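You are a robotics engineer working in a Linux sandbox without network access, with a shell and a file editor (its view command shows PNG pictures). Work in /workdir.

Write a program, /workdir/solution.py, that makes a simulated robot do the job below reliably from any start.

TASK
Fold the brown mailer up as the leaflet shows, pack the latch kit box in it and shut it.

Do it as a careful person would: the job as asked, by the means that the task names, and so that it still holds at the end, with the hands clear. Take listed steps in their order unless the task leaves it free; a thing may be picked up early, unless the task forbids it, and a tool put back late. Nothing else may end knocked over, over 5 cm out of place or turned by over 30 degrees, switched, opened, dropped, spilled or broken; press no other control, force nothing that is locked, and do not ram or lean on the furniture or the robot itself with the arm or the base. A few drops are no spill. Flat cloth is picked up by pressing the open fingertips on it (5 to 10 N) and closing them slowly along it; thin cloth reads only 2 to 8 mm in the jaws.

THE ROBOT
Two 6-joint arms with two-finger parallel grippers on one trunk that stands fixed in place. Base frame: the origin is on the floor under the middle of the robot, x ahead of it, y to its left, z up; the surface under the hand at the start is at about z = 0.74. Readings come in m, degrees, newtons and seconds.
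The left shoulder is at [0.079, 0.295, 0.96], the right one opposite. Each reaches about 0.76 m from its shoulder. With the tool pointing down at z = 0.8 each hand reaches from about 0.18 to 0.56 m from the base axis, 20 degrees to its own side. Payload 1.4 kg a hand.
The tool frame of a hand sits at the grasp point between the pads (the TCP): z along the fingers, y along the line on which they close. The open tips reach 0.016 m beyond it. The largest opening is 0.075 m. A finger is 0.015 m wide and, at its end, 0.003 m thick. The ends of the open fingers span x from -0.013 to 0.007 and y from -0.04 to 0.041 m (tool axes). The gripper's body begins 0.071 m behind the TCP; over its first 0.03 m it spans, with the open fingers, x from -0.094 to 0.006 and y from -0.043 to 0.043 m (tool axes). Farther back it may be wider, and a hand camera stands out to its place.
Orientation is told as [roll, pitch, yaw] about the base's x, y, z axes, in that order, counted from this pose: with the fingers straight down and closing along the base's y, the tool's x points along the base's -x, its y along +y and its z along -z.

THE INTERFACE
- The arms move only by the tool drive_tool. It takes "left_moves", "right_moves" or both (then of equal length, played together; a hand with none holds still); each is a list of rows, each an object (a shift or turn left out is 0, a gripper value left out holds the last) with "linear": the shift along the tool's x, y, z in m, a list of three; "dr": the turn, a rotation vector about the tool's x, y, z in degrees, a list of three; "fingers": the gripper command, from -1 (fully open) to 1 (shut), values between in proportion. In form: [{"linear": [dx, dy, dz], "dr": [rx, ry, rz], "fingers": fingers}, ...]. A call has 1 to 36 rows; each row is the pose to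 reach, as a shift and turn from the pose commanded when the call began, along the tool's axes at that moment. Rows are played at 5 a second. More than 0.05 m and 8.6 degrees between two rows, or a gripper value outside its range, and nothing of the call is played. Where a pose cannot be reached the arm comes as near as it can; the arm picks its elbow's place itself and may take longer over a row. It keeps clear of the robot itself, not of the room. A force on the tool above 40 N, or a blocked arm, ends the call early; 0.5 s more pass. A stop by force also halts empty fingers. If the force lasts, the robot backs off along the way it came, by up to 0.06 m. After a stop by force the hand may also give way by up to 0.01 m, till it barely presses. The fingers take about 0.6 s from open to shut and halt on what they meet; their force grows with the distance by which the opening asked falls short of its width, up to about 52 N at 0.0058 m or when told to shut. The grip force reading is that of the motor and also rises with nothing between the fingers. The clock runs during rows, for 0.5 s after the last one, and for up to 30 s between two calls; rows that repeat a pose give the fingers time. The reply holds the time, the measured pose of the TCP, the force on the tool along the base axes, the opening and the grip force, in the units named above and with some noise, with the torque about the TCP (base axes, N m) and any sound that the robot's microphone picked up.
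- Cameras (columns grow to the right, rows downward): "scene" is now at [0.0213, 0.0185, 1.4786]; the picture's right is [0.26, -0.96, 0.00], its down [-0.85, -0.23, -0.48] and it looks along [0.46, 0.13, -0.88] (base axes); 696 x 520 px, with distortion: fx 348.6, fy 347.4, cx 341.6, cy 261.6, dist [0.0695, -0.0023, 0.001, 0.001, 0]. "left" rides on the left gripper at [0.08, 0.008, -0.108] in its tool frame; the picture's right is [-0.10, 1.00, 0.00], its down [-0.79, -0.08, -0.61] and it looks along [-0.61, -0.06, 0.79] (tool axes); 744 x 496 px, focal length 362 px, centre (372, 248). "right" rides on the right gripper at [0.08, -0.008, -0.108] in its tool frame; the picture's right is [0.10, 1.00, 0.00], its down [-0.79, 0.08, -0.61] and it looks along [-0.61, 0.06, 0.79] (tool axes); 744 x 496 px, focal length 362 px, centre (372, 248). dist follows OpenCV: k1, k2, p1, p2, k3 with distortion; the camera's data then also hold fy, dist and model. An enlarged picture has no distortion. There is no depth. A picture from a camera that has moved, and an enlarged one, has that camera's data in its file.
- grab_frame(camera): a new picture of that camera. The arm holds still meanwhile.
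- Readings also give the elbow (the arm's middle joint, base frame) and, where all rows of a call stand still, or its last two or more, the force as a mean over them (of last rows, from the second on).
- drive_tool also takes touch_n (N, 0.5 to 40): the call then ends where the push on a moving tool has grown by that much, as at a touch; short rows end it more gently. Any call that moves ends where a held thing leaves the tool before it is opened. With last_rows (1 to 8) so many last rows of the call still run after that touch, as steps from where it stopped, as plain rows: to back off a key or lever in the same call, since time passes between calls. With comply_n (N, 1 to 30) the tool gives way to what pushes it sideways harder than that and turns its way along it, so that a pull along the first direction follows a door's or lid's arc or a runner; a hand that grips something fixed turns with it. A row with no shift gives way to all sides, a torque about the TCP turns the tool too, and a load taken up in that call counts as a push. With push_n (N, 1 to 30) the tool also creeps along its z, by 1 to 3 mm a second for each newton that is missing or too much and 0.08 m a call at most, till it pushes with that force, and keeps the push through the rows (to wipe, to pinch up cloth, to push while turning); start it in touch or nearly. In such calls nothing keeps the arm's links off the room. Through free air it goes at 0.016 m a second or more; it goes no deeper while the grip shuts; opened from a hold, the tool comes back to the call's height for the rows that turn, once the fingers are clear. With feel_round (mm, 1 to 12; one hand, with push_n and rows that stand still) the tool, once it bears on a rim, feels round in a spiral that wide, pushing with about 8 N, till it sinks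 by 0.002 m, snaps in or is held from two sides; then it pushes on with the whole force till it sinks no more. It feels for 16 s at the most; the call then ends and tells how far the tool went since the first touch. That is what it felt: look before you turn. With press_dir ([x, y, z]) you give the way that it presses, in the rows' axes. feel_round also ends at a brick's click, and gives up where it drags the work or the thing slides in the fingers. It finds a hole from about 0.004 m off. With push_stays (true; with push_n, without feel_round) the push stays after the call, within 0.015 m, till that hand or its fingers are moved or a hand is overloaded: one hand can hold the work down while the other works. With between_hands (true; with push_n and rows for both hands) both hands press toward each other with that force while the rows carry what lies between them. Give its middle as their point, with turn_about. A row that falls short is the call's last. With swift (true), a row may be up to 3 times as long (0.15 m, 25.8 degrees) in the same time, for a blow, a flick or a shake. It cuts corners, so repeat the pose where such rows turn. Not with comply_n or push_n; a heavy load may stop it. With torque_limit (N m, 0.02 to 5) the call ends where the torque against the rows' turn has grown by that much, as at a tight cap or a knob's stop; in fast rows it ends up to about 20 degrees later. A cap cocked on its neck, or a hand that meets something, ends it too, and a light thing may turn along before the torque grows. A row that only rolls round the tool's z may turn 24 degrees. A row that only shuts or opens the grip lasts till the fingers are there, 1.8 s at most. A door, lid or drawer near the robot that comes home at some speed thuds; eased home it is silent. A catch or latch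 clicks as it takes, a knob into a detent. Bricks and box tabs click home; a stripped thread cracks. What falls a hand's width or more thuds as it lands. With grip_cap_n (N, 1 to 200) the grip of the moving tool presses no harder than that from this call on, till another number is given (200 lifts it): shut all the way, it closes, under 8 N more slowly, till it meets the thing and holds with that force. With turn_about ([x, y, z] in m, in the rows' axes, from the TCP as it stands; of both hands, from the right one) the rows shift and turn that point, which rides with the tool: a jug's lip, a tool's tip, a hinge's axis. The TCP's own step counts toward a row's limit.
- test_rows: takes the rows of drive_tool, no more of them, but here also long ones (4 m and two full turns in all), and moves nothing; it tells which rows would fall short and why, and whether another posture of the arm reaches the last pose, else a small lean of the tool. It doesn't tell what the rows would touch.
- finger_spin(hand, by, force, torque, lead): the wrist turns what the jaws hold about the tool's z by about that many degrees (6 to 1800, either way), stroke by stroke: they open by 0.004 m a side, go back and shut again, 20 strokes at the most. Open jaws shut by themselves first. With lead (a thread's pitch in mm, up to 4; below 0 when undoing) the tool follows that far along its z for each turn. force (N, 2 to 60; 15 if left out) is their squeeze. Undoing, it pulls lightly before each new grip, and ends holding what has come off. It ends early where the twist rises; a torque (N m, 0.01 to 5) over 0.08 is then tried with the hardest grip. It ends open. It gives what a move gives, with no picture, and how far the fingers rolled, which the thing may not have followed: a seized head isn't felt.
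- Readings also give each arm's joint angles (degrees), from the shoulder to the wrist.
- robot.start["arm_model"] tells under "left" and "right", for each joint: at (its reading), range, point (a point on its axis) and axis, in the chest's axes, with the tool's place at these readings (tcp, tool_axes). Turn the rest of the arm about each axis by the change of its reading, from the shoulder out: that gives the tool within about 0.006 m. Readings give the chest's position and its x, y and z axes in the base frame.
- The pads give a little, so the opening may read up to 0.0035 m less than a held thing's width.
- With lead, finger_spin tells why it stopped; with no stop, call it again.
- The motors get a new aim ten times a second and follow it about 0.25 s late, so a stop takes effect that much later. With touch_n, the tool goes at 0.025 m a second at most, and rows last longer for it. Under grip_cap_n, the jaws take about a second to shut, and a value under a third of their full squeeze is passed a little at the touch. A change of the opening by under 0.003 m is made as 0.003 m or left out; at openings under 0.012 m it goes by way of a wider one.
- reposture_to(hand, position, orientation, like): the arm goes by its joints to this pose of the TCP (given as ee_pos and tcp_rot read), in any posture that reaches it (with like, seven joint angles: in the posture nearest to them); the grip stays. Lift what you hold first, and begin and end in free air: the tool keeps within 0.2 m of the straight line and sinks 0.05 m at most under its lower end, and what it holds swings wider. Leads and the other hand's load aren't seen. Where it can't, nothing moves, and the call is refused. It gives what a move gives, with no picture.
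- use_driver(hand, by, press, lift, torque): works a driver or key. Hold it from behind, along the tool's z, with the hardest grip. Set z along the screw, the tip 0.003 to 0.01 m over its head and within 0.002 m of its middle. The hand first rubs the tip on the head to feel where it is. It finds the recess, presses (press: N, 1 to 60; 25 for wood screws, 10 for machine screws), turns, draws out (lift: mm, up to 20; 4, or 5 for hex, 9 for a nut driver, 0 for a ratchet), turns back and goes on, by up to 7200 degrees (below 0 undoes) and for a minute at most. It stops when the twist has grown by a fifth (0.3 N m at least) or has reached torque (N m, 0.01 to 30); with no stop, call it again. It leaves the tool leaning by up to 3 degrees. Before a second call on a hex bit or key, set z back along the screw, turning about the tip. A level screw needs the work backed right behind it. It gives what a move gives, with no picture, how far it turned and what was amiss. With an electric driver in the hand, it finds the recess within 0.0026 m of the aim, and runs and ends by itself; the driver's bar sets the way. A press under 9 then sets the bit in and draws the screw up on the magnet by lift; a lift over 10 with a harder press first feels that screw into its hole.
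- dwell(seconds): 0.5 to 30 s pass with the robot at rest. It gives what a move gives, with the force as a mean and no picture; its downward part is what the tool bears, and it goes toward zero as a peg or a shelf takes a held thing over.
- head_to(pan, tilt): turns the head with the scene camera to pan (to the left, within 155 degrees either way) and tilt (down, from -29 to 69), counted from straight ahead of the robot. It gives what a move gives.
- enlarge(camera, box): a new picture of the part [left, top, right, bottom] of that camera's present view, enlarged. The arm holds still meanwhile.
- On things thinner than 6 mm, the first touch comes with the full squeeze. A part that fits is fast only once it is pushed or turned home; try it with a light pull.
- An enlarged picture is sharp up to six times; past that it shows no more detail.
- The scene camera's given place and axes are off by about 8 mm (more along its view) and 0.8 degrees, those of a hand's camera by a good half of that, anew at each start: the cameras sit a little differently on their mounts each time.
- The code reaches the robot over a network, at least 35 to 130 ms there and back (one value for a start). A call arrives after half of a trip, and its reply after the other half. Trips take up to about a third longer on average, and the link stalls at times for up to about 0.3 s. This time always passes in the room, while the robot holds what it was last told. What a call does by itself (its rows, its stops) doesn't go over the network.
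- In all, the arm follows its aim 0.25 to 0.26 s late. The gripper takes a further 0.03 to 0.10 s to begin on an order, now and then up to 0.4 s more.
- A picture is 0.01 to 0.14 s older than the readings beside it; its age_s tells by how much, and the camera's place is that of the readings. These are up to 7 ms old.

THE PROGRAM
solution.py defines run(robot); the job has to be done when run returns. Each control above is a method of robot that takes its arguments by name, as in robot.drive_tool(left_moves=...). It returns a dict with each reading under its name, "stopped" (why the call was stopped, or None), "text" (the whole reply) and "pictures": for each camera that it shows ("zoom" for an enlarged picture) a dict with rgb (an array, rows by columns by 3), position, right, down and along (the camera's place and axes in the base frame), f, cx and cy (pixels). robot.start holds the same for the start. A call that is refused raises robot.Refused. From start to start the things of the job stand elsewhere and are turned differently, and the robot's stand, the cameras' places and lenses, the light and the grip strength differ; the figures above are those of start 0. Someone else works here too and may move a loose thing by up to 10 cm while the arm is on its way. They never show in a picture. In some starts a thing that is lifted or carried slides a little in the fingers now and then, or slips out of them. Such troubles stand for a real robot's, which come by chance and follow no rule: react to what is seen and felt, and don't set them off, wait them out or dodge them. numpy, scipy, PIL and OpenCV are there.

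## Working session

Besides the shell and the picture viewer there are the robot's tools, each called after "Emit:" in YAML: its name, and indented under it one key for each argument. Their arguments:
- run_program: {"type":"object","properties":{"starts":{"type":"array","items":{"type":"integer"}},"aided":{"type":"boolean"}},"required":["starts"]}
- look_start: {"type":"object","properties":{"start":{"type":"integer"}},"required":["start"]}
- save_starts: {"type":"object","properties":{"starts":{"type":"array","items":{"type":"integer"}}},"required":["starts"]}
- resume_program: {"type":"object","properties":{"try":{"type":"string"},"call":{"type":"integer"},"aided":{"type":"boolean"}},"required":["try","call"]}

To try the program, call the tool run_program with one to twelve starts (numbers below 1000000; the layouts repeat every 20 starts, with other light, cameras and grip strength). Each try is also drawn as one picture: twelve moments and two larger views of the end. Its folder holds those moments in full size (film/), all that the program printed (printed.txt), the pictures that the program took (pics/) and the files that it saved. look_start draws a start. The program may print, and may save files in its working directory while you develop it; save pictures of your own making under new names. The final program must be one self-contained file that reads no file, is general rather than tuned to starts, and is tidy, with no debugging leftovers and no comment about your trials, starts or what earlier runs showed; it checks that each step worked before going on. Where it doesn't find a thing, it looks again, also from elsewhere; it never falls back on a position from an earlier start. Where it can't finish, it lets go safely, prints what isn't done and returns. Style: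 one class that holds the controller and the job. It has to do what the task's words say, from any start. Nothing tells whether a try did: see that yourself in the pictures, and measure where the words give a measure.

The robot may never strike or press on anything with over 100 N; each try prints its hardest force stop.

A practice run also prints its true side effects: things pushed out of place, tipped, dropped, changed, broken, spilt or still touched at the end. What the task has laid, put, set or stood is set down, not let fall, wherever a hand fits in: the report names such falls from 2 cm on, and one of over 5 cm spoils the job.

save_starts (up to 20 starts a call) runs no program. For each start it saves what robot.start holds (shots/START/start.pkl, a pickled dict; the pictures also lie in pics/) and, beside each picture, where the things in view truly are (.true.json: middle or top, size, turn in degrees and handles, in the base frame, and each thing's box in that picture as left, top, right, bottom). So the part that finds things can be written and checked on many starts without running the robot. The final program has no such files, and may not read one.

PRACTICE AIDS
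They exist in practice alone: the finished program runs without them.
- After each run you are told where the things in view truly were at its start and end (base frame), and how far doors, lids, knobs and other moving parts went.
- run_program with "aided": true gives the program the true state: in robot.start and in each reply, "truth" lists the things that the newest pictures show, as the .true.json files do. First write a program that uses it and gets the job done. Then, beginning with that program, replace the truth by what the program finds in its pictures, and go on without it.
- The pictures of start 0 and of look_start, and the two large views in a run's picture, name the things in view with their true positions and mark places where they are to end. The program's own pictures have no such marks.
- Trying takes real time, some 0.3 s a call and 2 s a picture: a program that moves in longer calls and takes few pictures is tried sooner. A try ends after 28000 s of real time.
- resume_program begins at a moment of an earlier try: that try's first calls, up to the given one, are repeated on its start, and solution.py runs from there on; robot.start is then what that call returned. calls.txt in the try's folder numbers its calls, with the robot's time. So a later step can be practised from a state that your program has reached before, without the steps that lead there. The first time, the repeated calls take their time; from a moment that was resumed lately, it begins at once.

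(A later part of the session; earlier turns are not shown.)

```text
truly, at the start (base frame, m): brown mailer middle [0.341, 0.206, 0.741], turned -84.0 degrees; latch kit box middle [0.469, -0.128, 0.754], turned 17.0 degrees; brown mailer inside top [0.345, 0.207, 0.743], turned -84.0 degrees; brown mailer left front ear middle [0.241, 0.313, 0.741], turned to -0.0 degrees (shut 90.0, open 0.0); brown mailer left outer wall middle [0.329, 0.331, 0.741], turned to -0.0 degrees (shut 90.0, open 0.0); brown mailer front wall middle [0.252, 0.197, 0.741], turned to 0.0 degrees (shut 90.0, open 0.0); brown mailer left wall top middle [0.325, 0.365, 0.741], turned to 0.0 degrees (shut 90.0, open 0.0); brown mailer left inner wall middle [0.322, 0.4, 0.741], turned to 0.0 degrees (shut 90.0, open 0.0); brown mailer left back ear middle [0.418, 0.331, 0.741], turned to 0.0 degrees (shut 90.0, open 0.0); brown mailer back wall middle [0.432, 0.216, 0.741], turned to -0.0 degrees (shut 90.0, open 0.0); brown mailer right front ear middle [0.265, 0.082, 0.741], turned to -0.0 degrees (shut 90.0, open 0.0); brown mailer right outer wall middle [0.354, 0.082, 0.741], turned to -0.0 degrees (shut 90.0, open 0.0); brown mailer left lid wing middle [0.51, 0.33, 0.741], turned to 0.0 degrees (shut 90.0, open 0.0); brown mailer right back ear middle [0.442, 0.1, 0.741], turned to 0.0 degrees (shut 90.0, open 0.0); brown mailer right wall top middle [0.358, 0.047, 0.741], turned to 0.0 degrees (shut 90.0, open 0.0); brown mailer lid middle [0.52, 0.225, 0.741], turned to -0.0 degrees (shut 90.0, open 0.0)
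truly, at the end (base frame, m): brown mailer middle [0.394, 0.017, 0.742], turned -91.0 degrees; latch kit box middle [0.548, -0.234, 0.754], turned 59.0 degrees; brown mailer inside top [0.398, 0.017, 0.743], turned -91.0 degrees; brown mailer left lid wing middle [0.457, 0.121, 0.863], turned to 4.1 degrees (shut 90.0, open 0.0); brown mailer right back ear middle [0.453, -0.1, 0.772], turned to -1.1 degrees (shut 90.0, open 0.0); brown mailer lid middle [0.458, 0.016, 0.862], turned to 1.8 degrees (shut 90.0, open 0.0); brown mailer right outer wall middle [0.392, -0.108, 0.742], turned to 0.4 degrees (shut 90.0, open 0.0); brown mailer right wall top middle [0.391, -0.143, 0.742], turned to -0.8 degrees (shut 90.0, open 0.0); brown mailer right inner wall middle [0.391, -0.177, 0.742], turned to 0.7 degrees (shut 90.0, open 0.0); brown mailer right lid wing middle [0.456, -0.089, 0.863], turned to -1.2 degrees (shut 90.0, open 0.0); brown mailer left back ear middle [0.457, 0.132, 0.772], turned to -1.1 degrees (shut 90.0, open 0.0); brown mailer tuck flap middle [0.46, 0.016, 0.947], turned to -0.4 degrees (shut 90.0, open 0.0); brown mailer back wall middle [0.455, 0.016, 0.773], turned to 86.9 degrees (shut 90.0, open 0.0); brown mailer right front ear middle [0.328, -0.098, 0.771], turned to -5.8 degrees (shut 90.0, open 0.0); brown mailer left outer wall middle [0.396, 0.142, 0.742], turned to 0.1 degrees (shut 90.0, open 0.0); brown mailer left wall top middle [0.396, 0.177, 0.742], turned to 0.2 degrees (shut 90.0, open 0.0)
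truly, parts that move: brown mailer left front ear turns from 90 (shut) to 0 (open) degrees: -0 at the start, -17.3 to 0.1 on the way, -5.8 at the end; brown mailer left outer wall turns from 90 (shut) to 0 (open) degrees: -0 at the start, -0.5 to 1.5 on the way, 0.1 at the end; brown mailer front wall turns from 90 (shut) to 0 (open) degrees: 0 at the start, 0 to 142.6 on the way, 84.5 at the end; brown mailer left wall top turns from 90 (shut) to 0 (open) degrees: 0 at the start, 0 to 0.4 on the way, 0.2 at the end; brown mailer left inner wall turns from 90 (shut) to 0 (open) degrees: 0 at the start, 0 to 0 on the way, -0 at the end; brown mailer left back ear turns from 90 (shut) to 0 (open) degrees: 0 at the start, -6.1 to 0.1 on the way, -1.1 at the end; brown mailer back wall turns from 90 (shut) to 0 (open) degrees: -0 at the start, -0.1 to 110.1 on the way, 86.9 at the end; brown mailer right front ear turns from 90 (shut) to 0 (open) degrees: -0 at the start, -17.3 to -0 on the way, -5.8 at the end
Traceback (most recent call last):
  File "solution.py", line 1840, in run
    try: experiment(job)
         ~~~~~~~~~~^^^^^
  File "solution.py", line 1846, in experiment
    j.work()
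    ~~~~~~^^
  File "solution.py", line 1734, in work
    self.achieve(step)
    ~~~~~~~~~~~~^^^^^^
  File "solution.py", line 1781, in achieve
    MailerJob.achieve(self, st)
    ~~~~~~~~~~~~~~~~~^^^^^^^^^^
  File "solution.py", line 1670, in achieve
    done = step.action(*step.details)
  File "solution.py", line 1468, in fold_flap
    self.sweep(hand, at, [behind, 15, 45, 75, 100, 120, 135, 144] + [151] * self.high, 1.5)
                                                                    ~~~~~~^~~~~~~~~~~
TypeError: can't multiply sequence by non-int of type 'numpy.bool'

start 39: the program crashed; ended at 420 s after 224 calls; force stops 0; side effects: spares mailer lid is still touched; spares mailer left dust is still touched; picture: runs/091_start39/film.png
truly, at the start (base frame, m): brown mailer middle [0.359, 0.239, 0.741], turned -71.0 degrees; latch kit box middle [0.369, -0.062, 0.754], turned 115.0 degrees; brown mailer inside top [0.363, 0.24, 0.743], turned -71.0 degrees; brown mailer left front ear middle [0.237, 0.32, 0.741], turned to -0.0 degrees (shut 90.0, open 0.0); brown mailer left outer wall middle [0.319, 0.357, 0.741], turned to -0.0 degrees (shut 90.0, open 0.0); brown mailer left wall top middle [0.308, 0.39, 0.741], turned to 0.0 degrees (shut 90.0, open 0.0); brown mailer front wall middle [0.273, 0.21, 0.741], turned to 0.0 degrees (shut 90.0, open 0.0); brown mailer left inner wall middle [0.297, 0.422, 0.741], turned to 0.0 degrees (shut 90.0, open 0.0); brown mailer left back ear middle [0.406, 0.377, 0.741], turned to 0.0 degrees (shut 90.0, open 0.0); brown mailer back wall middle [0.445, 0.268, 0.741], turned to -0.0 degrees (shut 90.0, open 0.0); brown mailer right front ear middle [0.312, 0.1, 0.741], turned to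 -0.0 degrees (shut 90.0, open 0.0); brown mailer right outer wall middle [0.399, 0.12, 0.741], turned to -0.0 degrees (shut 90.0, open 0.0); ice chest middle [0.467, -0.68, 0.828], turned -90.0 degrees; brown mailer left lid wing middle [0.496, 0.396, 0.741], turned to 0.0 degrees (shut 90.0, open 0.0); brown mailer right wall top middle [0.41, 0.087, 0.741], turned to 0.0 degrees (shut 90.0, open 0.0); brown mailer right back ear middle [0.481, 0.157, 0.741], turned to 0.0 degrees (shut 90.0, open 0.0)
truly, at the end (base frame, m): brown mailer middle [0.399, 0.015, 0.742], turned -90.0 degrees; latch kit box middle [0.559, -0.238, 0.754], turned 59.0 degrees; brown mailer inside top [0.403, 0.015, 0.743], turned -90.0 degrees; brown mailer right back ear middle [0.46, -0.101, 0.772], turned to -1.0 degrees (shut 90.0, open 0.0); brown mailer left lid wing middle [0.462, 0.121, 0.863], turned to 4.4 degrees (shut 90.0, open 0.0); brown mailer lid middle [0.464, 0.015, 0.862], turned to 1.7 degrees (shut 90.0, open 0.0); brown mailer right outer wall middle [0.399, -0.11, 0.742], turned to 0.2 degrees (shut 90.0, open 0.0); brown mailer right wall top middle [0.399, -0.145, 0.742], turned to -0.9 degrees (shut 90.0, open 0.0); brown mailer right inner wall middle [0.399, -0.179, 0.742], turned to 0.9 degrees (shut 90.0, open 0.0); brown mailer right lid wing middle [0.464, -0.09, 0.863], turned to -0.7 degrees (shut 90.0, open 0.0); brown mailer tuck flap middle [0.466, 0.015, 0.947], turned to 0.0 degrees (shut 90.0, open 0.0); brown mailer left back ear middle [0.461, 0.131, 0.772], turned to -1.0 degrees (shut 90.0, open 0.0); brown mailer back wall middle [0.46, 0.015, 0.773], turned to 86.6 degrees (shut 90.0, open 0.0); brown mailer right front ear middle [0.337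, -0.101, 0.772], turned to -1.2 degrees (shut 90.0, open 0.0); brown mailer left outer wall middle [0.399, 0.14, 0.742], turned to 0.2 degrees (shut 90.0, open 0.0); brown mailer left front ear middle [0.337, 0.132, 0.771], turned to -1.1 degrees (shut 90.0, open 0.0)
truly, parts that move: brown mailer left front ear turns from 90 (shut) to 0 (open) degrees: -0 at the start, -14.6 to 0.1 on the way, -1.1 at the end; brown mailer left outer wall turns from 90 (shut) to 0 (open) degrees: -0 at the start, -0.4 to 1.9 on the way, 0.2 at the end; brown mailer left wall top turns from 90 (shut) to 0 (open) degrees: 0 at the start, 0 to 0.4 on the way, 0.1 at the end; brown mailer front wall turns from 90 (shut) to 0 (open) degrees: 0 at the start, 0 to 141.9 on the way, 84.1 at the end; brown mailer left inner wall turns from 90 (shut) to 0 (open) degrees: 0 at the start, -0.1 to 0 on the way, -0.1 at the end; brown mailer left back ear turns from 90 (shut) to 0 (open) degrees: 0 at the start, -5 to 0.2 on the way, -1 at the end; brown mailer back wall turns from 90 (shut) to 0 (open) degrees: -0 at the start, -0.2 to 119.8 on the way, 86.6 at the end; brown mailer right front ear turns from 90 (shut) to 0 (open) degrees: -0 at the start, -14.6 to -0 on the way, -1.2 at the end
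Traceback (most recent call last):
  File "solution.py", line 1840, in run
    try: experiment(job)
         ~~~~~~~~~~^^^^^
  File "solution.py", line 1846, in experiment
    j.work()
    ~~~~~~^^
  File "solution.py", line 1734, in work
    self.achieve(step)
    ~~~~~~~~~~~~^^^^^^
  File "solution.py", line 1781, in achieve
    MailerJob.achieve(self, st)
    ~~~~~~~~~~~~~~~~~^^^^^^^^^^
  File "solution.py", line 1670, in achieve
    done = step.action(*step.details)
  File "solution.py", line 1468, in fold_flap
    self.sweep(hand, at, [behind, 15, 45, 75, 100, 120, 135, 144] + [151] * self.high, 1.5)
                                                                    ~~~~~~^~~~~~~~~~~
TypeError: can't multiply sequence by non-int of type 'numpy.bool'

start 40: the program crashed; ended at 485 s after 262 calls; force stops 1, the hardest at 40 N; side effects: spares mailer lid is still touched; spares mailer left dust is still touched; picture: runs/091_start40/film.png
truly, at the start (base frame, m): brown mailer middle [0.375, 0.164, 0.741], turned -127.0 degrees; latch kit box middle [0.453, -0.12, 0.754], turned -2.0 degrees; brown mailer inside top [0.379, 0.162, 0.743], turned -127.0 degrees; brown mailer left front ear middle [0.373, 0.31, 0.741], turned to -0.0 degrees (shut 90.0, open 0.0); brown mailer front wall middle [0.303, 0.218, 0.741], turned to 0.0 degrees (shut 90.0, open 0.0); brown mailer left outer wall middle [0.45, 0.264, 0.741], turned to -0.0 degrees (shut 90.0, open 0.0); brown mailer left wall top middle [0.471, 0.292, 0.741], turned to 0.0 degrees (shut 90.0, open 0.0); brown mailer right back ear middle [0.378, 0.018, 0.741], turned to 0.0 degrees (shut 90.0, open 0.0); brown mailer right inner wall middle [0.259, 0.008, 0.741],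 turned to 0.0 degrees (shut 90.0, open 0.0); brown mailer right wall top middle [0.28, 0.036, 0.741], turned to 0.0 degrees (shut 90.0, open 0.0); brown mailer left inner wall middle [0.491, 0.32, 0.741], turned to 0.0 degrees (shut 90.0, open 0.0); brown mailer right lid wing middle [0.457, -0.028, 0.741], turned to 0.0 degrees (shut 90.0, open 0.0); brown mailer right outer wall middle [0.301, 0.064, 0.741], turned to -0.0 degrees (shut 90.0, open 0.0); brown mailer left back ear middle [0.516, 0.204, 0.741], turned to 0.0 degrees (shut 90.0, open 0.0); brown mailer back wall middle [0.448, 0.11, 0.741], turned to -0.0 degrees (shut 90.0, open 0.0); brown mailer right front ear middle [0.235, 0.124, 0.741], turned to -0.0 degrees (shut 90.0, open 0.0)
truly, at the end (base frame, m): brown mailer middle [0.402, 0.018, 0.741], turned -90.0 degrees; latch kit box middle [0.557, -0.228, 0.754], turned 59.0 degrees; brown mailer inside top [0.406, 0.018, 0.743], turned -90.0 degrees; brown mailer left lid wing middle [0.464, 0.123, 0.863], turned to 4.0 degrees (shut 90.0, open 0.0); brown mailer right back ear middle [0.462, -0.099, 0.772], turned to -1.1 degrees (shut 90.0, open 0.0); brown mailer lid middle [0.465, 0.017, 0.862], turned to 1.8 degrees (shut 90.0, open 0.0); brown mailer right outer wall middle [0.401, -0.107, 0.742], turned to 0.3 degrees (shut 90.0, open 0.0); brown mailer right wall top middle [0.401, -0.142, 0.742], turned to -0.9 degrees (shut 90.0, open 0.0); brown mailer right inner wall middle [0.401, -0.176, 0.742], turned to 0.8 degrees (shut 90.0, open 0.0); brown mailer right lid wing middle [0.465, -0.088, 0.863], turned to -1.2 degrees (shut 90.0, open 0.0); brown mailer left back ear middle [0.463, 0.134, 0.772], turned to -1.1 degrees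 (shut 90.0, open 0.0); brown mailer tuck flap middle [0.467, 0.017, 0.947], turned to 0.0 degrees (shut 90.0, open 0.0); brown mailer back wall middle [0.462, 0.017, 0.773], turned to 87.1 degrees (shut 90.0, open 0.0); brown mailer right front ear middle [0.336, -0.098, 0.771], turned to -6.5 degrees (shut 90.0, open 0.0); brown mailer left outer wall middle [0.402, 0.143, 0.742], turned to 0.1 degrees (shut 90.0, open 0.0); brown mailer left wall top middle [0.402, 0.178, 0.742], turned to -0.0 degrees (shut 90.0, open 0.0)
truly, parts that move: brown mailer left front ear turns from 90 (shut) to 0 (open) degrees: -0 at the start, -17.6 to -0 on the way, -6.2 at the end; brown mailer front wall turns from 90 (shut) to 0 (open) degrees: 0 at the start, 0 to 142.7 on the way, 84.5 at the end; brown mailer left outer wall turns from 90 (shut) to 0 (open) degrees: -0 at the start, -0.6 to 0.6 on the way, 0.1 at the end; brown mailer left wall top turns from 90 (shut) to 0 (open) degrees: 0 at the start, -0.1 to 0.4 on the way, -0 at the end; brown mailer right back ear turns from 90 (shut) to 0 (open) degrees: 0 at the start, -5.9 to 4.4 on the way, -1.1 at the end; brown mailer right inner wall turns from 90 (shut) to 0 (open) degrees: 0 at the start, -0.1 to 1.8 on the way, 0.8 at the end; brown mailer right wall top turns from 90 (shut) to 0 (open) degrees: 0 at the start, -1 to 2.1 on the way, -0.9 at the end; brown mailer left inner wall turns from 90 (shut) to 0 (open) degrees: 0 at the start, -0.1 to 0 on the way, -0.1 at the end
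An attempt to raise the front wall was cut short: stopped in row 1 (right hand): the force on the tool passed its limit at 40 N (the readings are from after the stop); the commanded pose is now the measured one
retry 3 raise the front wall
An attempt to raise the front wall was cut short: the front wall's edge kept slipping off the pad
retry 3 raise the front wall
Traceback (most recent call last):
  File "solution.py", line 1840, in run
    try: experiment(job)
         ~~~~~~~~~~^^^^^
  File "solution.py", line 1846, in experiment
    j.work()
    ~~~~~~^^
  File "solution.py", line 1734, in work
    self.achieve(step)
    ~~~~~~~~~~~~^^^^^^
  File "solution.py", line 1781, in achieve
    MailerJob.achieve(self, st)
    ~~~~~~~~~~~~~~~~~^^^^^^^^^^
  File "solution.py", line 1670, in achieve
    done = step.action(*step.details)
  File "solution.py", line 1468, in fold_flap
    self.sweep(hand, at, [behind, 15, 45, 75, 100, 120, 135, 144] + [151] * self.high, 1.5)
                                                                    ~~~~~~^~~~~~~~~~~
TypeError: can't multiply sequence by non-int of type 'numpy.bool'

start 41: the program crashed; ended at 411 s after 224 calls; force stops 0; side effects: spares mailer lid is still touched; spares mailer left dust is still touched; picture: runs/091_start41/film.png
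truly, at the start (base frame, m): brown mailer middle [0.339, 0.136, 0.741], turned -118.0 degrees; latch kit box middle [0.332, -0.182, 0.754], turned 139.0 degrees; brown mailer inside top [0.343, 0.134, 0.743], turned -118.0 degrees; brown mailer right inner wall middle [0.247, -0.035, 0.741], turned to 0.0 degrees (shut 90.0, open 0.0); brown mailer right wall top middle [0.263, -0.005, 0.741], turned to 0.0 degrees (shut 90.0, open 0.0); brown mailer right outer wall middle [0.28, 0.026, 0.741], turned to -0.0 degrees (shut 90.0, open 0.0); brown mailer left front ear middle [0.316, 0.281, 0.741], turned to -0.0 degrees (shut 90.0, open 0.0); brown mailer right back ear middle [0.363, -0.008, 0.741], turned to 0.0 degrees (shut 90.0, open 0.0); brown mailer front wall middle [0.26, 0.179, 0.741], turned to 0.0 degrees (shut 90.0, open 0.0); brown mailer left outer wall middle [0.398, 0.246, 0.741], turned to -0.0 degrees (shut 90.0, open 0.0); brown mailer left wall top middle [0.415, 0.277, 0.741], turned to 0.0 degrees (shut 90.0, open 0.0); brown mailer right front ear middle [0.206, 0.076, 0.741], turned to -0.0 degrees (shut 90.0, open 0.0); brown mailer left inner wall middle [0.431, 0.307, 0.741], turned to 0.0 degrees (shut 90.0, open 0.0); brown mailer left back ear middle [0.473, 0.196, 0.741], turned to 0.0 degrees (shut 90.0, open 0.0); brown mailer right lid wing middle [0.448, -0.042, 0.741], turned to 0.0 degrees (shut 90.0, open 0.0); brown mailer back wall middle [0.419, 0.093, 0.741], turned to -0.0 degrees (shut 90.0, open 0.0)
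truly, at the end (base frame, m): brown mailer middle [0.386, 0.02, 0.742], turned -90.0 degrees; latch kit box middle [0.547, -0.228, 0.754], turned 60.0 degrees; brown mailer inside top [0.39, 0.02, 0.743], turned -90.0 degrees; brown mailer left lid wing middle [0.451, 0.125, 0.862], turned to 4.2 degrees (shut 90.0, open 0.0); brown mailer right back ear middle [0.448, -0.096, 0.772], turned to -1.0 degrees (shut 90.0, open 0.0); brown mailer lid middle [0.452, 0.02, 0.862], turned to 2.1 degrees (shut 90.0, open 0.0); brown mailer right wall top middle [0.386, -0.14, 0.742], turned to -1.0 degrees (shut 90.0, open 0.0); brown mailer right outer wall middle [0.386, -0.105, 0.742], turned to 0.3 degrees (shut 90.0, open 0.0); brown mailer right inner wall middle [0.386, -0.174, 0.742], turned to 0.9 degrees (shut 90.0, open 0.0); brown mailer right lid wing middle [0.452, -0.085, 0.862], turned to -0.0 degrees (shut 90.0, open 0.0); brown mailer left back ear middle [0.448, 0.136, 0.772], turned to -1.0 degrees (shut 90.0, open 0.0); brown mailer tuck flap middle [0.456, 0.02, 0.947], turned to 0.0 degrees (shut 90.0, open 0.0); brown mailer back wall middle [0.448, 0.02, 0.773], turned to 85.7 degrees (shut 90.0, open 0.0); brown mailer right front ear middle [0.324, -0.096, 0.771], turned to -1.2 degrees (shut 90.0, open 0.0); brown mailer left outer wall middle [0.386, 0.145, 0.742], turned to 0.1 degrees (shut 90.0, open 0.0); brown mailer left wall top middle [0.386, 0.18, 0.742], turned to 0.2 degrees (shut 90.0, open 0.0)
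truly, parts that move: brown mailer right inner wall turns from 90 (shut) to 0 (open) degrees: 0 at the start, 0 to 1.8 on the way, 0.9 at the end; brown mailer right wall top turns from 90 (shut) to 0 (open) degrees: 0 at the start, -1 to 3.9 on the way, -1 at the end; brown mailer right outer wall turns from 90 (shut) to 0 (open) degrees: -0 at the start, -0 to 2.5 on the way, 0.3 at the end; brown mailer left front ear turns from 90 (shut) to 0 (open) degrees: -0 at the start, -14.2 to 0.1 on the way, -1.1 at the end; brown mailer right back ear turns from 90 (shut) to 0 (open) degrees: 0 at the start, -5 to 1.4 on the way, -1 at the end; brown mailer front wall turns from 90 (shut) to 0 (open) degrees: 0 at the start, 0 to 141.7 on the way, 83.9 at the end; brown mailer left outer wall turns from 90 (shut) to 0 (open) degrees: -0 at the start, -0.5 to 2 on the way, 0.1 at the end; brown mailer left wall top turns from 90 (shut) to 0 (open) degrees: 0 at the start, 0 to 0.3 on the way, 0.2 at the end
Traceback (most recent call last):
  File "solution.py", line 1840, in run
    try: experiment(job)
         ~~~~~~~~~~^^^^^
  File "solution.py", line 1846, in experiment
    j.work()
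    ~~~~~~^^
  File "solution.py", line 1734, in work
    self.achieve(step)
    ~~~~~~~~~~~~^^^^^^
  File "solution.py", line 1781, in achieve
    MailerJob.achieve(self, st)
    ~~~~~~~~~~~~~~~~~^^^^^^^^^^
  File "solution.py", line 1670, in achieve
    done = step.action(*step.details)
  File "solution.py", line 1468, in fold_flap
    self.sweep(hand, at, [behind, 15, 45, 75, 100, 120, 135, 144] + [151] * self.high, 1.5)
                                                                    ~~~~~~^~~~~~~~~~~
TypeError: can't multiply sequence by non-int of type 'numpy.bool'

start 42: the program crashed; ended at 469 s after 255 calls; force stops 0; side effects: spares mailer lid is still touched; spares mailer left dust is still touched; picture: runs/091_start42/film.png
truly, at the start (base frame, m): brown mailer middle [0.313, 0.126, 0.741], turned -106.0 degrees; latch kit box middle [0.363, -0.219, 0.754], turned -92.0 degrees; brown mailer inside top [0.317, 0.125, 0.743], turned -106.0 degrees; brown mailer right inner wall middle [0.258, -0.06, 0.741], turned to 0.0 degrees (shut 90.0, open 0.0); brown mailer right wall top middle [0.268, -0.028, 0.741], turned to 0.0 degrees (shut 90.0, open 0.0); brown mailer right back ear middle [0.366, -0.011, 0.741], turned to 0.0 degrees (shut 90.0, open 0.0); brown mailer right outer wall middle [0.278, 0.006, 0.741], turned to -0.0 degrees (shut 90.0, open 0.0); brown mailer left outer wall middle [0.348, 0.246, 0.741], turned to -0.0 degrees (shut 90.0, open 0.0); brown mailer left wall top middle [0.358, 0.279, 0.741], turned to 0.0 degrees (shut 90.0, open 0.0); brown mailer left front ear middle [0.26, 0.262, 0.741], turned to -0.0 degrees (shut 90.0, open 0.0); brown mailer right lid wing middle [0.456, -0.026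, 0.741], turned to 0.0 degrees (shut 90.0, open 0.0); brown mailer left inner wall middle [0.367, 0.312, 0.741], turned to 0.0 degrees (shut 90.0, open 0.0); brown mailer left back ear middle [0.431, 0.212, 0.741], turned to 0.0 degrees (shut 90.0, open 0.0); brown mailer front wall middle [0.226, 0.151, 0.741], turned to 0.0 degrees (shut 90.0, open 0.0); brown mailer right front ear middle [0.195, 0.039, 0.741], turned to -0.0 degrees (shut 90.0, open 0.0); brown mailer back wall middle [0.4, 0.1, 0.741], turned to -0.0 degrees (shut 90.0, open 0.0)
truly, at the end (base frame, m): brown mailer middle [0.388, 0.016, 0.741], turned -91.0 degrees; latch kit box middle [0.549, -0.232, 0.754], turned -121.0 degrees; brown mailer inside top [0.392, 0.016, 0.743], turned -91.0 degrees; brown mailer left lid wing middle [0.452, 0.12, 0.863], turned to 4.0 degrees (shut 90.0, open 0.0); brown mailer right back ear middle [0.448, -0.101, 0.772], turned to -1.0 degrees (shut 90.0, open 0.0); brown mailer lid middle [0.453, 0.015, 0.862], turned to 1.2 degrees (shut 90.0, open 0.0); brown mailer right wall top middle [0.387, -0.144, 0.742], turned to -0.9 degrees (shut 90.0, open 0.0); brown mailer right outer wall middle [0.387, -0.109, 0.742], turned to 0.8 degrees (shut 90.0, open 0.0); brown mailer right inner wall middle [0.386, -0.179, 0.743], turned to 0.9 degrees (shut 90.0, open 0.0); brown mailer left back ear middle [0.45, 0.131, 0.772], turned to -1.0 degrees (shut 90.0, open 0.0); brown mailer right lid wing middle [0.452, -0.09, 0.862], turned to 1.0 degrees (shut 90.0, open 0.0); brown mailer tuck flap middle [0.457, 0.015, 0.947], turned to -0.2 degrees (shut 90.0, open 0.0); brown mailer back wall middle [0.449, 0.015, 0.773], turned to 86.6 degrees (shut 90.0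, open 0.0); brown mailer right front ear middle [0.324, -0.1, 0.771], turned to -2.4 degrees (shut 90.0, open 0.0); brown mailer left outer wall middle [0.389, 0.141, 0.742], turned to 0.0 degrees (shut 90.0, open 0.0); brown mailer left wall top middle [0.389, 0.175, 0.742], turned to 0.1 degrees (shut 90.0, open 0.0)
truly, parts that move: brown mailer right inner wall turns from 90 (shut) to 0 (open) degrees: 0 at the start, -0.1 to 1.6 on the way, 0.9 at the end; brown mailer right wall top turns from 90 (shut) to 0 (open) degrees: 0 at the start, -1 to 3.8 on the way, -0.9 at the end; brown mailer right back ear turns from 90 (shut) to 0 (open) degrees: 0 at the start, -4.7 to 1.5 on the way, -1 at the end; brown mailer right outer wall turns from 90 (shut) to 0 (open) degrees: -0 at the start, -0 to 2.5 on the way, 0.8 at the end; brown mailer left outer wall turns from 90 (shut) to 0 (open) degrees: -0 at the start, -0.2 to 2 on the way, 0 at the end; brown mailer left wall top turns from 90 (shut) to 0 (open) degrees: 0 at the start, 0 to 0.4 on the way, 0.1 at the end; brown mailer left front ear turns from 90 (shut) to 0 (open) degrees: -0 at the start, -15.3 to -0 on the way, -2.5 at the end; brown mailer right lid wing turns from 90 (shut) to 0 (open) degrees: 0 at the start, 0 to 1 on the way, 1 at the end
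An attempt to raise the front wall was cut short: the front wall's edge kept slipping off the pad
retry 3 raise the front wall
Traceback (most recent call last):
  File "solution.py", line 1840, in run
    try: experiment(job)
         ~~~~~~~~~~^^^^^
  File "solution.py", line 1846, in experiment
    j.work()
    ~~~~~~^^
  File "solution.py", line 1734, in work
    self.achieve(step)
    ~~~~~~~~~~~~^^^^^^
  File "solution.py", line 1781, in achieve
    MailerJob.achieve(self, st)
    ~~~~~~~~~~~~~~~~~^^^^^^^^^^
  File "solution.py", line 1670, in achieve
    done = step.action(*step.details)
  File "solution.py", line 1468, in fold_flap
    self.sweep(hand, at, [behind, 15, 45, 75, 100, 120, 135, 144] + [151] * self.high, 1.5)
                                                                    ~~~~~~^~~~~~~~~~~
TypeError: can't multiply sequence by non-int of type 'numpy.bool'

start 43: the program crashed; ended at 508 s after 290 calls; force stops 0; side effects: spares mailer lid is still touched; spares mailer left dust is still touched; picture: runs/091_start43/film.png
truly, at the start (base frame, m): brown mailer middle [0.416, 0.082, 0.741], turned -129.0 degrees; latch kit box middle [0.387, -0.187, 0.754], turned 91.0 degrees; brown mailer inside top [0.419, 0.079, 0.743], turned -129.0 degrees; brown mailer front wall middle [0.346, 0.139, 0.741], turned to 0.0 degrees (shut 90.0, open 0.0); brown mailer left front ear middle [0.421, 0.228, 0.741], turned to -0.0 degrees (shut 90.0, open 0.0); brown mailer left outer wall middle [0.495, 0.179, 0.741], turned to -0.0 degrees (shut 90.0, open 0.0); brown mailer right front ear middle [0.274, 0.048, 0.741], turned to -0.0 degrees (shut 90.0, open 0.0); brown mailer left wall top middle [0.517, 0.206, 0.741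], turned to 0.0 degrees (shut 90.0, open 0.0); brown mailer left inner wall middle [0.539, 0.232, 0.741], turned to 0.0 degrees (shut 90.0, open 0.0); brown mailer right outer wall middle [0.337, -0.015, 0.741], turned to -0.0 degrees (shut 90.0, open 0.0); brown mailer back wall middle [0.487, 0.024, 0.741], turned to -0.0 degrees (shut 90.0, open 0.0); brown mailer left back ear middle [0.559, 0.115, 0.741], turned to 0.0 degrees (shut 90.0, open 0.0); brown mailer right wall top middle [0.315, -0.042, 0.741], turned to 0.0 degrees (shut 90.0, open 0.0); ice chest middle [0.467, -0.78, 0.828], turned -90.0 degrees; brown mailer right back ear middle [0.412, -0.065, 0.741], turned to 0.0 degrees (shut 90.0, open 0.0); brown mailer right inner wall middle [0.293, -0.069, 0.741], turned to 0.0 degrees (shut 90.0, open 0.0)
truly, at the end (base frame, m): brown mailer middle [0.385, 0.013, 0.741], turned -92.0 degrees; latch kit box middle [0.546, -0.235, 0.754], turned 59.0 degrees; brown mailer inside top [0.389, 0.013, 0.743], turned -92.0 degrees; brown mailer right back ear middle [0.443, -0.105, 0.772], turned to -1.1 degrees (shut 90.0, open 0.0); brown mailer left lid wing middle [0.451, 0.117, 0.863], turned to 4.1 degrees (shut 90.0, open 0.0); brown mailer lid middle [0.449, 0.011, 0.862], turned to 2.4 degrees (shut 90.0, open 0.0); brown mailer right outer wall middle [0.382, -0.112, 0.742], turned to 0.1 degrees (shut 90.0, open 0.0); brown mailer right wall top middle [0.381, -0.147, 0.742], turned to -0.9 degrees (shut 90.0, open 0.0); brown mailer right lid wing middle [0.447, -0.094, 0.862], turned to -1.1 degrees (shut 90.0, open 0.0); brown mailer right inner wall middle [0.38, -0.181, 0.742], turned to 0.8 degrees (shut 90.0, open 0.0); brown mailer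 left back ear middle [0.45, 0.128, 0.772], turned to -1.1 degrees (shut 90.0, open 0.0); brown mailer tuck flap middle [0.451, 0.011, 0.947], turned to 0.0 degrees (shut 90.0, open 0.0); brown mailer back wall middle [0.446, 0.012, 0.773], turned to 86.3 degrees (shut 90.0, open 0.0); brown mailer right front ear middle [0.319, -0.101, 0.771], turned to -1.5 degrees (shut 90.0, open 0.0); brown mailer left outer wall middle [0.388, 0.138, 0.742], turned to 0.2 degrees (shut 90.0, open 0.0); brown mailer left front ear middle [0.325, 0.131, 0.771], turned to -1.4 degrees (shut 90.0, open 0.0)
truly, parts that move: brown mailer front wall turns from 90 (shut) to 0 (open) degrees: 0 at the start, 0 to 142.1 on the way, 84.2 at the end; brown mailer left front ear turns from 90 (shut) to 0 (open) degrees: -0 at the start, -15 to 0.1 on the way, -1.4 at the end; brown mailer left outer wall turns from 90 (shut) to 0 (open) degrees: -0 at the start, -0.3 to 1.7 on the way, 0.2 at the end; brown mailer right front ear turns from 90 (shut) to 0 (open) degrees: -0 at the start, -15 to -0 on the way, -1.5 at the end; brown mailer left wall top turns from 90 (shut) to 0 (open) degrees: 0 at the start, 0 to 1.1 on the way, 0.4 at the end; brown mailer left inner wall turns from 90 (shut) to 0 (open) degrees: 0 at the start, -0.1 to 0 on the way, -0.1 at the end; brown mailer right outer wall turns from 90 (shut) to 0 (open) degrees: -0 at the start, -0.1 to 2.5 on the way, 0.1 at the end; brown mailer back wall turns from 90 (shut) to 0 (open) degrees: -0 at the start, -0.1 to 108.5 on the way, 86.3 at the end
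An attempt to set the kit box aside was cut short: the kit box was missed
retry 1 set the kit box aside
Traceback (most recent call last):
  File "solution.py", line 1840, in run
    try: experiment(job)
         ~~~~~~~~~~^^^^^
  File "solution.py", line 1846, in experiment
    j.work()
    ~~~~~~^^
  File "solution.py", line 1734, in work
    self.achieve(step)
    ~~~~~~~~~~~~^^^^^^
  File "solution.py", line 1781, in achieve
    MailerJob.achieve(self, st)
    ~~~~~~~~~~~~~~~~~^^^^^^^^^^
  File "solution.py", line 1670, in achieve
    done = step.action(*step.details)
  File "solution.py", line 1468, in fold_flap
    self.sweep(hand, at, [behind, 15, 45, 75, 100, 120, 135, 144] + [151] * self.high, 1.5)
                                                                    ~~~~~~^~~~~~~~~~~
TypeError: can't multiply sequence by non-int of type 'numpy.bool'

start 44: the program crashed; ended at 383 s after 208 calls; force stops 0; side effects: spares mailer lid is still touched; spares mailer left dust is still touched; picture: runs/091_start44/film.png
truly, at the start (base frame, m): brown mailer middle [0.409, 0.229, 0.741], turned -115.0 degrees; latch kit box middle [0.471, -0.062, 0.754], turned -18.0 degrees; brown mailer inside top [0.412, 0.228, 0.743], turned -115.0 degrees; brown mailer front wall middle [0.327, 0.267, 0.741], turned to 0.0 degrees (shut 90.0, open 0.0); brown mailer right front ear middle [0.279, 0.162, 0.741], turned to -0.0 degrees (shut 90.0, open 0.0); brown mailer left front ear middle [0.377, 0.372, 0.741], turned to -0.0 degrees (shut 90.0, open 0.0); brown mailer right outer wall middle [0.356, 0.116, 0.741], turned to -0.0 degrees (shut 90.0, open 0.0); brown mailer right wall top middle [0.341, 0.084, 0.741], turned to 0.0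 degrees (shut 90.0, open 0.0); brown mailer left outer wall middle [0.461, 0.343, 0.741], turned to -0.0 degrees (shut 90.0, open 0.0); brown mailer right inner wall middle [0.327, 0.053, 0.741], turned to 0.0 degrees (shut 90.0, open 0.0); brown mailer back wall middle [0.491, 0.191, 0.741], turned to -0.0 degrees (shut 90.0, open 0.0); brown mailer left wall top middle [0.476, 0.374, 0.741], turned to 0.0 degrees (shut 90.0, open 0.0); brown mailer right back ear middle [0.441, 0.086, 0.741], turned to 0.0 degrees (shut 90.0, open 0.0); brown mailer left inner wall middle [0.49, 0.406, 0.741], turned to 0.0 degrees (shut 90.0, open 0.0); brown mailer left back ear middle [0.538, 0.297, 0.741], turned to 0.0 degrees (shut 90.0, open 0.0); brown mailer lid middle [0.572, 0.154, 0.741], turned to -0.0 degrees (shut 90.0, open 0.0)
truly, at the end (base frame, m): brown mailer middle [0.374, 0.017, 0.742], turned -90.0 degrees; latch kit box middle [0.538, -0.232, 0.754], turned 59.0 degrees; brown mailer inside top [0.378, 0.017, 0.743], turned -90.0 degrees; brown mailer left lid wing middle [0.437, 0.122, 0.863], turned to 4.3 degrees (shut 90.0, open 0.0); brown mailer right back ear middle [0.435, -0.1, 0.772], turned to -1.0 degrees (shut 90.0, open 0.0); brown mailer lid middle [0.438, 0.016, 0.862], turned to 2.3 degrees (shut 90.0, open 0.0); brown mailer right outer wall middle [0.373, -0.108, 0.742], turned to 0.5 degrees (shut 90.0, open 0.0); brown mailer right wall top middle [0.373, -0.143, 0.742], turned to -0.8 degrees (shut 90.0, open 0.0); brown mailer right inner wall middle [0.373, -0.177, 0.742], turned to 0.8 degrees (shut 90.0, open 0.0); brown mailer right lid wing middle [0.438, -0.089, 0.862], turned to -1.2 degrees (shut 90.0, open 0.0); brown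 mailer left back ear middle [0.436, 0.132, 0.772], turned to -1.0 degrees (shut 90.0, open 0.0); brown mailer tuck flap middle [0.44, 0.016, 0.947], turned to 0.0 degrees (shut 90.0, open 0.0); brown mailer back wall middle [0.435, 0.016, 0.773], turned to 86.6 degrees (shut 90.0, open 0.0); brown mailer right front ear middle [0.31, -0.099, 0.771], turned to -3.6 degrees (shut 90.0, open 0.0); brown mailer left outer wall middle [0.375, 0.142, 0.742], turned to 0.0 degrees (shut 90.0, open 0.0); brown mailer left wall top middle [0.375, 0.177, 0.742], turned to 0.1 degrees (shut 90.0, open 0.0)
truly, parts that move: brown mailer front wall turns from 90 (shut) to 0 (open) degrees: 0 at the start, 0 to 142.2 on the way, 84.3 at the end; brown mailer right front ear turns from 90 (shut) to 0 (open) degrees: -0 at the start, -15.9 to -0 on the way, -3.6 at the end; brown mailer left front ear turns from 90 (shut) to 0 (open) degrees: -0 at the start, -15.9 to 0.1 on the way, -3.5 at the end; brown mailer right outer wall turns from 90 (shut) to 0 (open) degrees: -0 at the start, -0.1 to 2.8 on the way, 0.5 at the end; brown mailer right wall top turns from 90 (shut) to 0 (open) degrees: 0 at the start, -1 to 4.2 on the way, -0.8 at the end; brown mailer left outer wall turns from 90 (shut) to 0 (open) degrees: -0 at the start, -0.4 to 1.9 on the way, 0 at the end; brown mailer right inner wall turns from 90 (shut) to 0 (open) degrees: 0 at the start, -0.1 to 2 on the way, 0.8 at the end; brown mailer back wall turns from 90 (shut) to 0 (open) degrees: -0 at the start, -0.2 to 108.6 on the way, 86.6 at the end
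Traceback (most recent call last):
  File "solution.py", line 1840, in run
    try: experiment(job)
         ~~~~~~~~~~^^^^^
  File "solution.py", line 1846, in experiment
    j.work()
    ~~~~~~^^
  File "solution.py", line 1734, in work
    self.achieve(step)
    ~~~~~~~~~~~~^^^^^^
  File "solution.py", line 1781, in achieve
    MailerJob.achieve(self, st)
    ~~~~~~~~~~~~~~~~~^^^^^^^^^^
  File "solution.py", line 1670, in achieve
    done = step.action(*step.details)
  File "solution.py", line 1468, in fold_flap
    self.sweep(hand, at, [behind, 15, 45, 75, 100, 120, 135, 144] + [151] * self.high, 1.5)
                                                                    ~~~~~~^~~~~~~~~~~
TypeError: can't multiply sequence by non-int of type 'numpy.bool'

start 45: the program crashed; ended at 427 s after 225 calls; force stops 0; side effects: spares mailer lid is still touched; spares mailer left dust is still touched; picture: runs/091_start45/film.png
truly, at the start (base frame, m): brown mailer middle [0.37, 0.253, 0.741], turned -64.0 degrees; latch kit box middle [0.516, -0.066, 0.754], turned -153.0 degrees; brown mailer inside top [0.374, 0.255, 0.743], turned -64.0 degrees; brown mailer left front ear middle [0.239, 0.317, 0.741], turned to -0.0 degrees (shut 90.0, open 0.0); brown mailer front wall middle [0.29, 0.213, 0.741], turned to 0.0 degrees (shut 90.0, open 0.0); brown mailer left outer wall middle [0.315, 0.365, 0.741], turned to -0.0 degrees (shut 90.0, open 0.0); brown mailer left wall top middle [0.299, 0.396, 0.741], turned to 0.0 degrees (shut 90.0, open 0.0); brown mailer left inner wall middle [0.284, 0.427, 0.741], turned to 0.0 degrees (shut 90.0, open 0.0); brown mailer left back ear middle [0.398, 0.397, 0.741], turned to 0.0 degrees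 (shut 90.0, open 0.0); brown mailer back wall middle [0.451, 0.293, 0.741], turned to -0.0 degrees (shut 90.0, open 0.0); brown mailer right front ear middle [0.342, 0.109, 0.741], turned to -0.0 degrees (shut 90.0, open 0.0); brown mailer right outer wall middle [0.426, 0.141, 0.741], turned to -0.0 degrees (shut 90.0, open 0.0); brown mailer right wall top middle [0.442, 0.11, 0.741], turned to 0.0 degrees (shut 90.0, open 0.0); brown mailer left lid wing middle [0.485, 0.427, 0.741], turned to 0.0 degrees (shut 90.0, open 0.0); brown mailer right back ear middle [0.502, 0.189, 0.741], turned to 0.0 degrees (shut 90.0, open 0.0); brown mailer lid middle [0.531, 0.333, 0.741], turned to -0.0 degrees (shut 90.0, open 0.0)
truly, at the end (base frame, m): brown mailer middle [0.383, 0.018, 0.741], turned -91.0 degrees; latch kit box middle [0.547, -0.23, 0.754], turned -120.0 degrees; brown mailer inside top [0.387, 0.018, 0.743], turned -91.0 degrees; brown mailer left lid wing middle [0.446, 0.123, 0.863], turned to 4.1 degrees (shut 90.0, open 0.0); brown mailer right back ear middle [0.442, -0.099, 0.772], turned to -1.1 degrees (shut 90.0, open 0.0); brown mailer lid middle [0.446, 0.018, 0.862], turned to 2.0 degrees (shut 90.0, open 0.0); brown mailer right outer wall middle [0.381, -0.107, 0.742], turned to 0.5 degrees (shut 90.0, open 0.0); brown mailer right wall top middle [0.381, -0.142, 0.742], turned to -1.0 degrees (shut 90.0, open 0.0); brown mailer right inner wall middle [0.38, -0.176, 0.742], turned to 0.9 degrees (shut 90.0, open 0.0); brown mailer right lid wing middle [0.445, -0.088, 0.863], turned to -1.2 degrees (shut 90.0, open 0.0); brown mailer left back ear middle [0.445, 0.134, 0.772], turned to -1.1 degrees (shut 90.0, open 0.0); brown mailer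 tuck flap middle [0.448, 0.018, 0.947], turned to -0.9 degrees (shut 90.0, open 0.0); brown mailer back wall middle [0.443, 0.018, 0.773], turned to 87.0 degrees (shut 90.0, open 0.0); brown mailer right front ear middle [0.316, -0.097, 0.771], turned to -8.0 degrees (shut 90.0, open 0.0); brown mailer left outer wall middle [0.384, 0.143, 0.742], turned to 0.0 degrees (shut 90.0, open 0.0); brown mailer left wall top middle [0.385, 0.178, 0.742], turned to 0.2 degrees (shut 90.0, open 0.0)
truly, parts that move: brown mailer left front ear turns from 90 (shut) to 0 (open) degrees: -0 at the start, -19.3 to 0.1 on the way, -7.6 at the end; brown mailer front wall turns from 90 (shut) to 0 (open) degrees: 0 at the start, 0 to 143.3 on the way, 84.9 at the end; brown mailer left outer wall turns from 90 (shut) to 0 (open) degrees: -0 at the start, -0.7 to 1.2 on the way, 0 at the end; brown mailer left wall top turns from 90 (shut) to 0 (open) degrees: 0 at the start, 0 to 0.5 on the way, 0.2 at the end; brown mailer left inner wall turns from 90 (shut) to 0 (open) degrees: 0 at the start, -0.1 to 0 on the way, -0.1 at the end; brown mailer left back ear turns from 90 (shut) to 0 (open) degrees: 0 at the start, -6.3 to 0.2 on the way, -1.1 at the end; brown mailer back wall turns from 90 (shut) to 0 (open) degrees: -0 at the start, -0.1 to 110.1 on the way, 87 at the end; brown mailer right front ear turns from 90 (shut) to 0 (open) degrees: -0 at the start, -19.3 to -0 on the way, -8 at the end
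Traceback (most recent call last):
  File "solution.py", line 1840, in run
    try: experiment(job)
         ~~~~~~~~~~^^^^^
  File "solution.py", line 1846, in experiment
    j.work()
    ~~~~~~^^
  File "solution.py", line 1734, in work
    self.achieve(step)
    ~~~~~~~~~~~~^^^^^^
  File "solution.py", line 1781, in achieve
    MailerJob.achieve(self, st)
    ~~~~~~~~~~~~~~~~~^^^^^^^^^^
  File "solution.py", line 1670, in achieve
    done = step.action(*step.details)
  File "solution.py", line 1468, in fold_flap
    self.sweep(hand, at, [behind, 15, 45, 75, 100, 120, 135, 144] + [151] * self.high, 1.5)
                                                                    ~~~~~~^~~~~~~~~~~
TypeError: can't multiply sequence by non-int of type 'numpy.bool'

start 46: the program crashed; ended at 416 s after 230 calls; force stops 0; side effects: spares mailer lid is still touched; spares mailer left dust is still touched; picture: runs/091_start46/film.png
truly, at the start (base frame, m): brown mailer middle [0.331, 0.208, 0.741], turned -55.0 degrees; latch kit box middle [0.469, -0.056, 0.754], turned -29.0 degrees; brown mailer inside top [0.334, 0.21, 0.743], turned -55.0 degrees; brown mailer left outer wall middle [0.259, 0.31, 0.741], turned to -0.0 degrees (shut 90.0, open 0.0); brown mailer left wall top middle [0.239, 0.339, 0.741], turned to 0.0 degrees (shut 90.0, open 0.0); brown mailer left front ear middle [0.191, 0.252, 0.741], turned to -0.0 degrees (shut 90.0, open 0.0); brown mailer left inner wall middle [0.22, 0.367, 0.741], turned to 0.0 degrees (shut 90.0, open 0.0); brown mailer left back ear middle [0.338, 0.354, 0.741], turned to 0.0 degrees (shut 90.0, open 0.0); brown mailer front wall middle [0.257, 0.156, 0.741], turned to 0.0 degrees (shut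 90.0, open 0.0); brown mailer back wall middle [0.405, 0.26, 0.741], turned to -0.0 degrees (shut 90.0, open 0.0); brown mailer left lid wing middle [0.418, 0.397, 0.741], turned to 0.0 degrees (shut 90.0, open 0.0); brown mailer lid middle [0.478, 0.311, 0.741], turned to -0.0 degrees (shut 90.0, open 0.0); brown mailer right outer wall middle [0.402, 0.105, 0.741], turned to -0.0 degrees (shut 90.0, open 0.0); brown mailer right front ear middle [0.324, 0.062, 0.741], turned to -0.0 degrees (shut 90.0, open 0.0); brown mailer right back ear middle [0.47, 0.164, 0.741], turned to 0.0 degrees (shut 90.0, open 0.0); brown mailer right wall top middle [0.422, 0.077, 0.741], turned to 0.0 degrees (shut 90.0, open 0.0)
truly, at the end (base frame, m): brown mailer middle [0.392, 0.022, 0.741], turned -89.0 degrees; latch kit box middle [0.554, -0.223, 0.754], turned 61.0 degrees; brown mailer inside top [0.396, 0.022, 0.743], turned -89.0 degrees; brown mailer right back ear middle [0.454, -0.093, 0.772], turned to -1.0 degrees (shut 90.0, open 0.0); brown mailer left lid wing middle [0.453, 0.128, 0.863], turned to 4.4 degrees (shut 90.0, open 0.0); brown mailer lid middle [0.456, 0.023, 0.862], turned to 1.9 degrees (shut 90.0, open 0.0); brown mailer right outer wall middle [0.393, -0.103, 0.742], turned to 0.3 degrees (shut 90.0, open 0.0); brown mailer right wall top middle [0.393, -0.138, 0.742], turned to -0.9 degrees (shut 90.0, open 0.0); brown mailer right lid wing middle [0.458, -0.083, 0.862], turned to -1.2 degrees (shut 90.0, open 0.0); brown mailer right inner wall middle [0.394, -0.172, 0.742], turned to 0.9 degrees (shut 90.0, open 0.0); brown mailer left back ear middle [0.452, 0.139, 0.772], turned to -1.0 degrees (shut 90.0, open 0.0); brown mailer tuck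 flap middle [0.46, 0.023, 0.947], turned to -1.0 degrees (shut 90.0, open 0.0); brown mailer back wall middle [0.453, 0.023, 0.773], turned to 86.3 degrees (shut 90.0, open 0.0); brown mailer right front ear middle [0.329, -0.095, 0.771], turned to -4.5 degrees (shut 90.0, open 0.0); brown mailer left outer wall middle [0.39, 0.147, 0.742], turned to 0.1 degrees (shut 90.0, open 0.0); brown mailer left wall top middle [0.39, 0.182, 0.742], turned to 0.3 degrees (shut 90.0, open 0.0)
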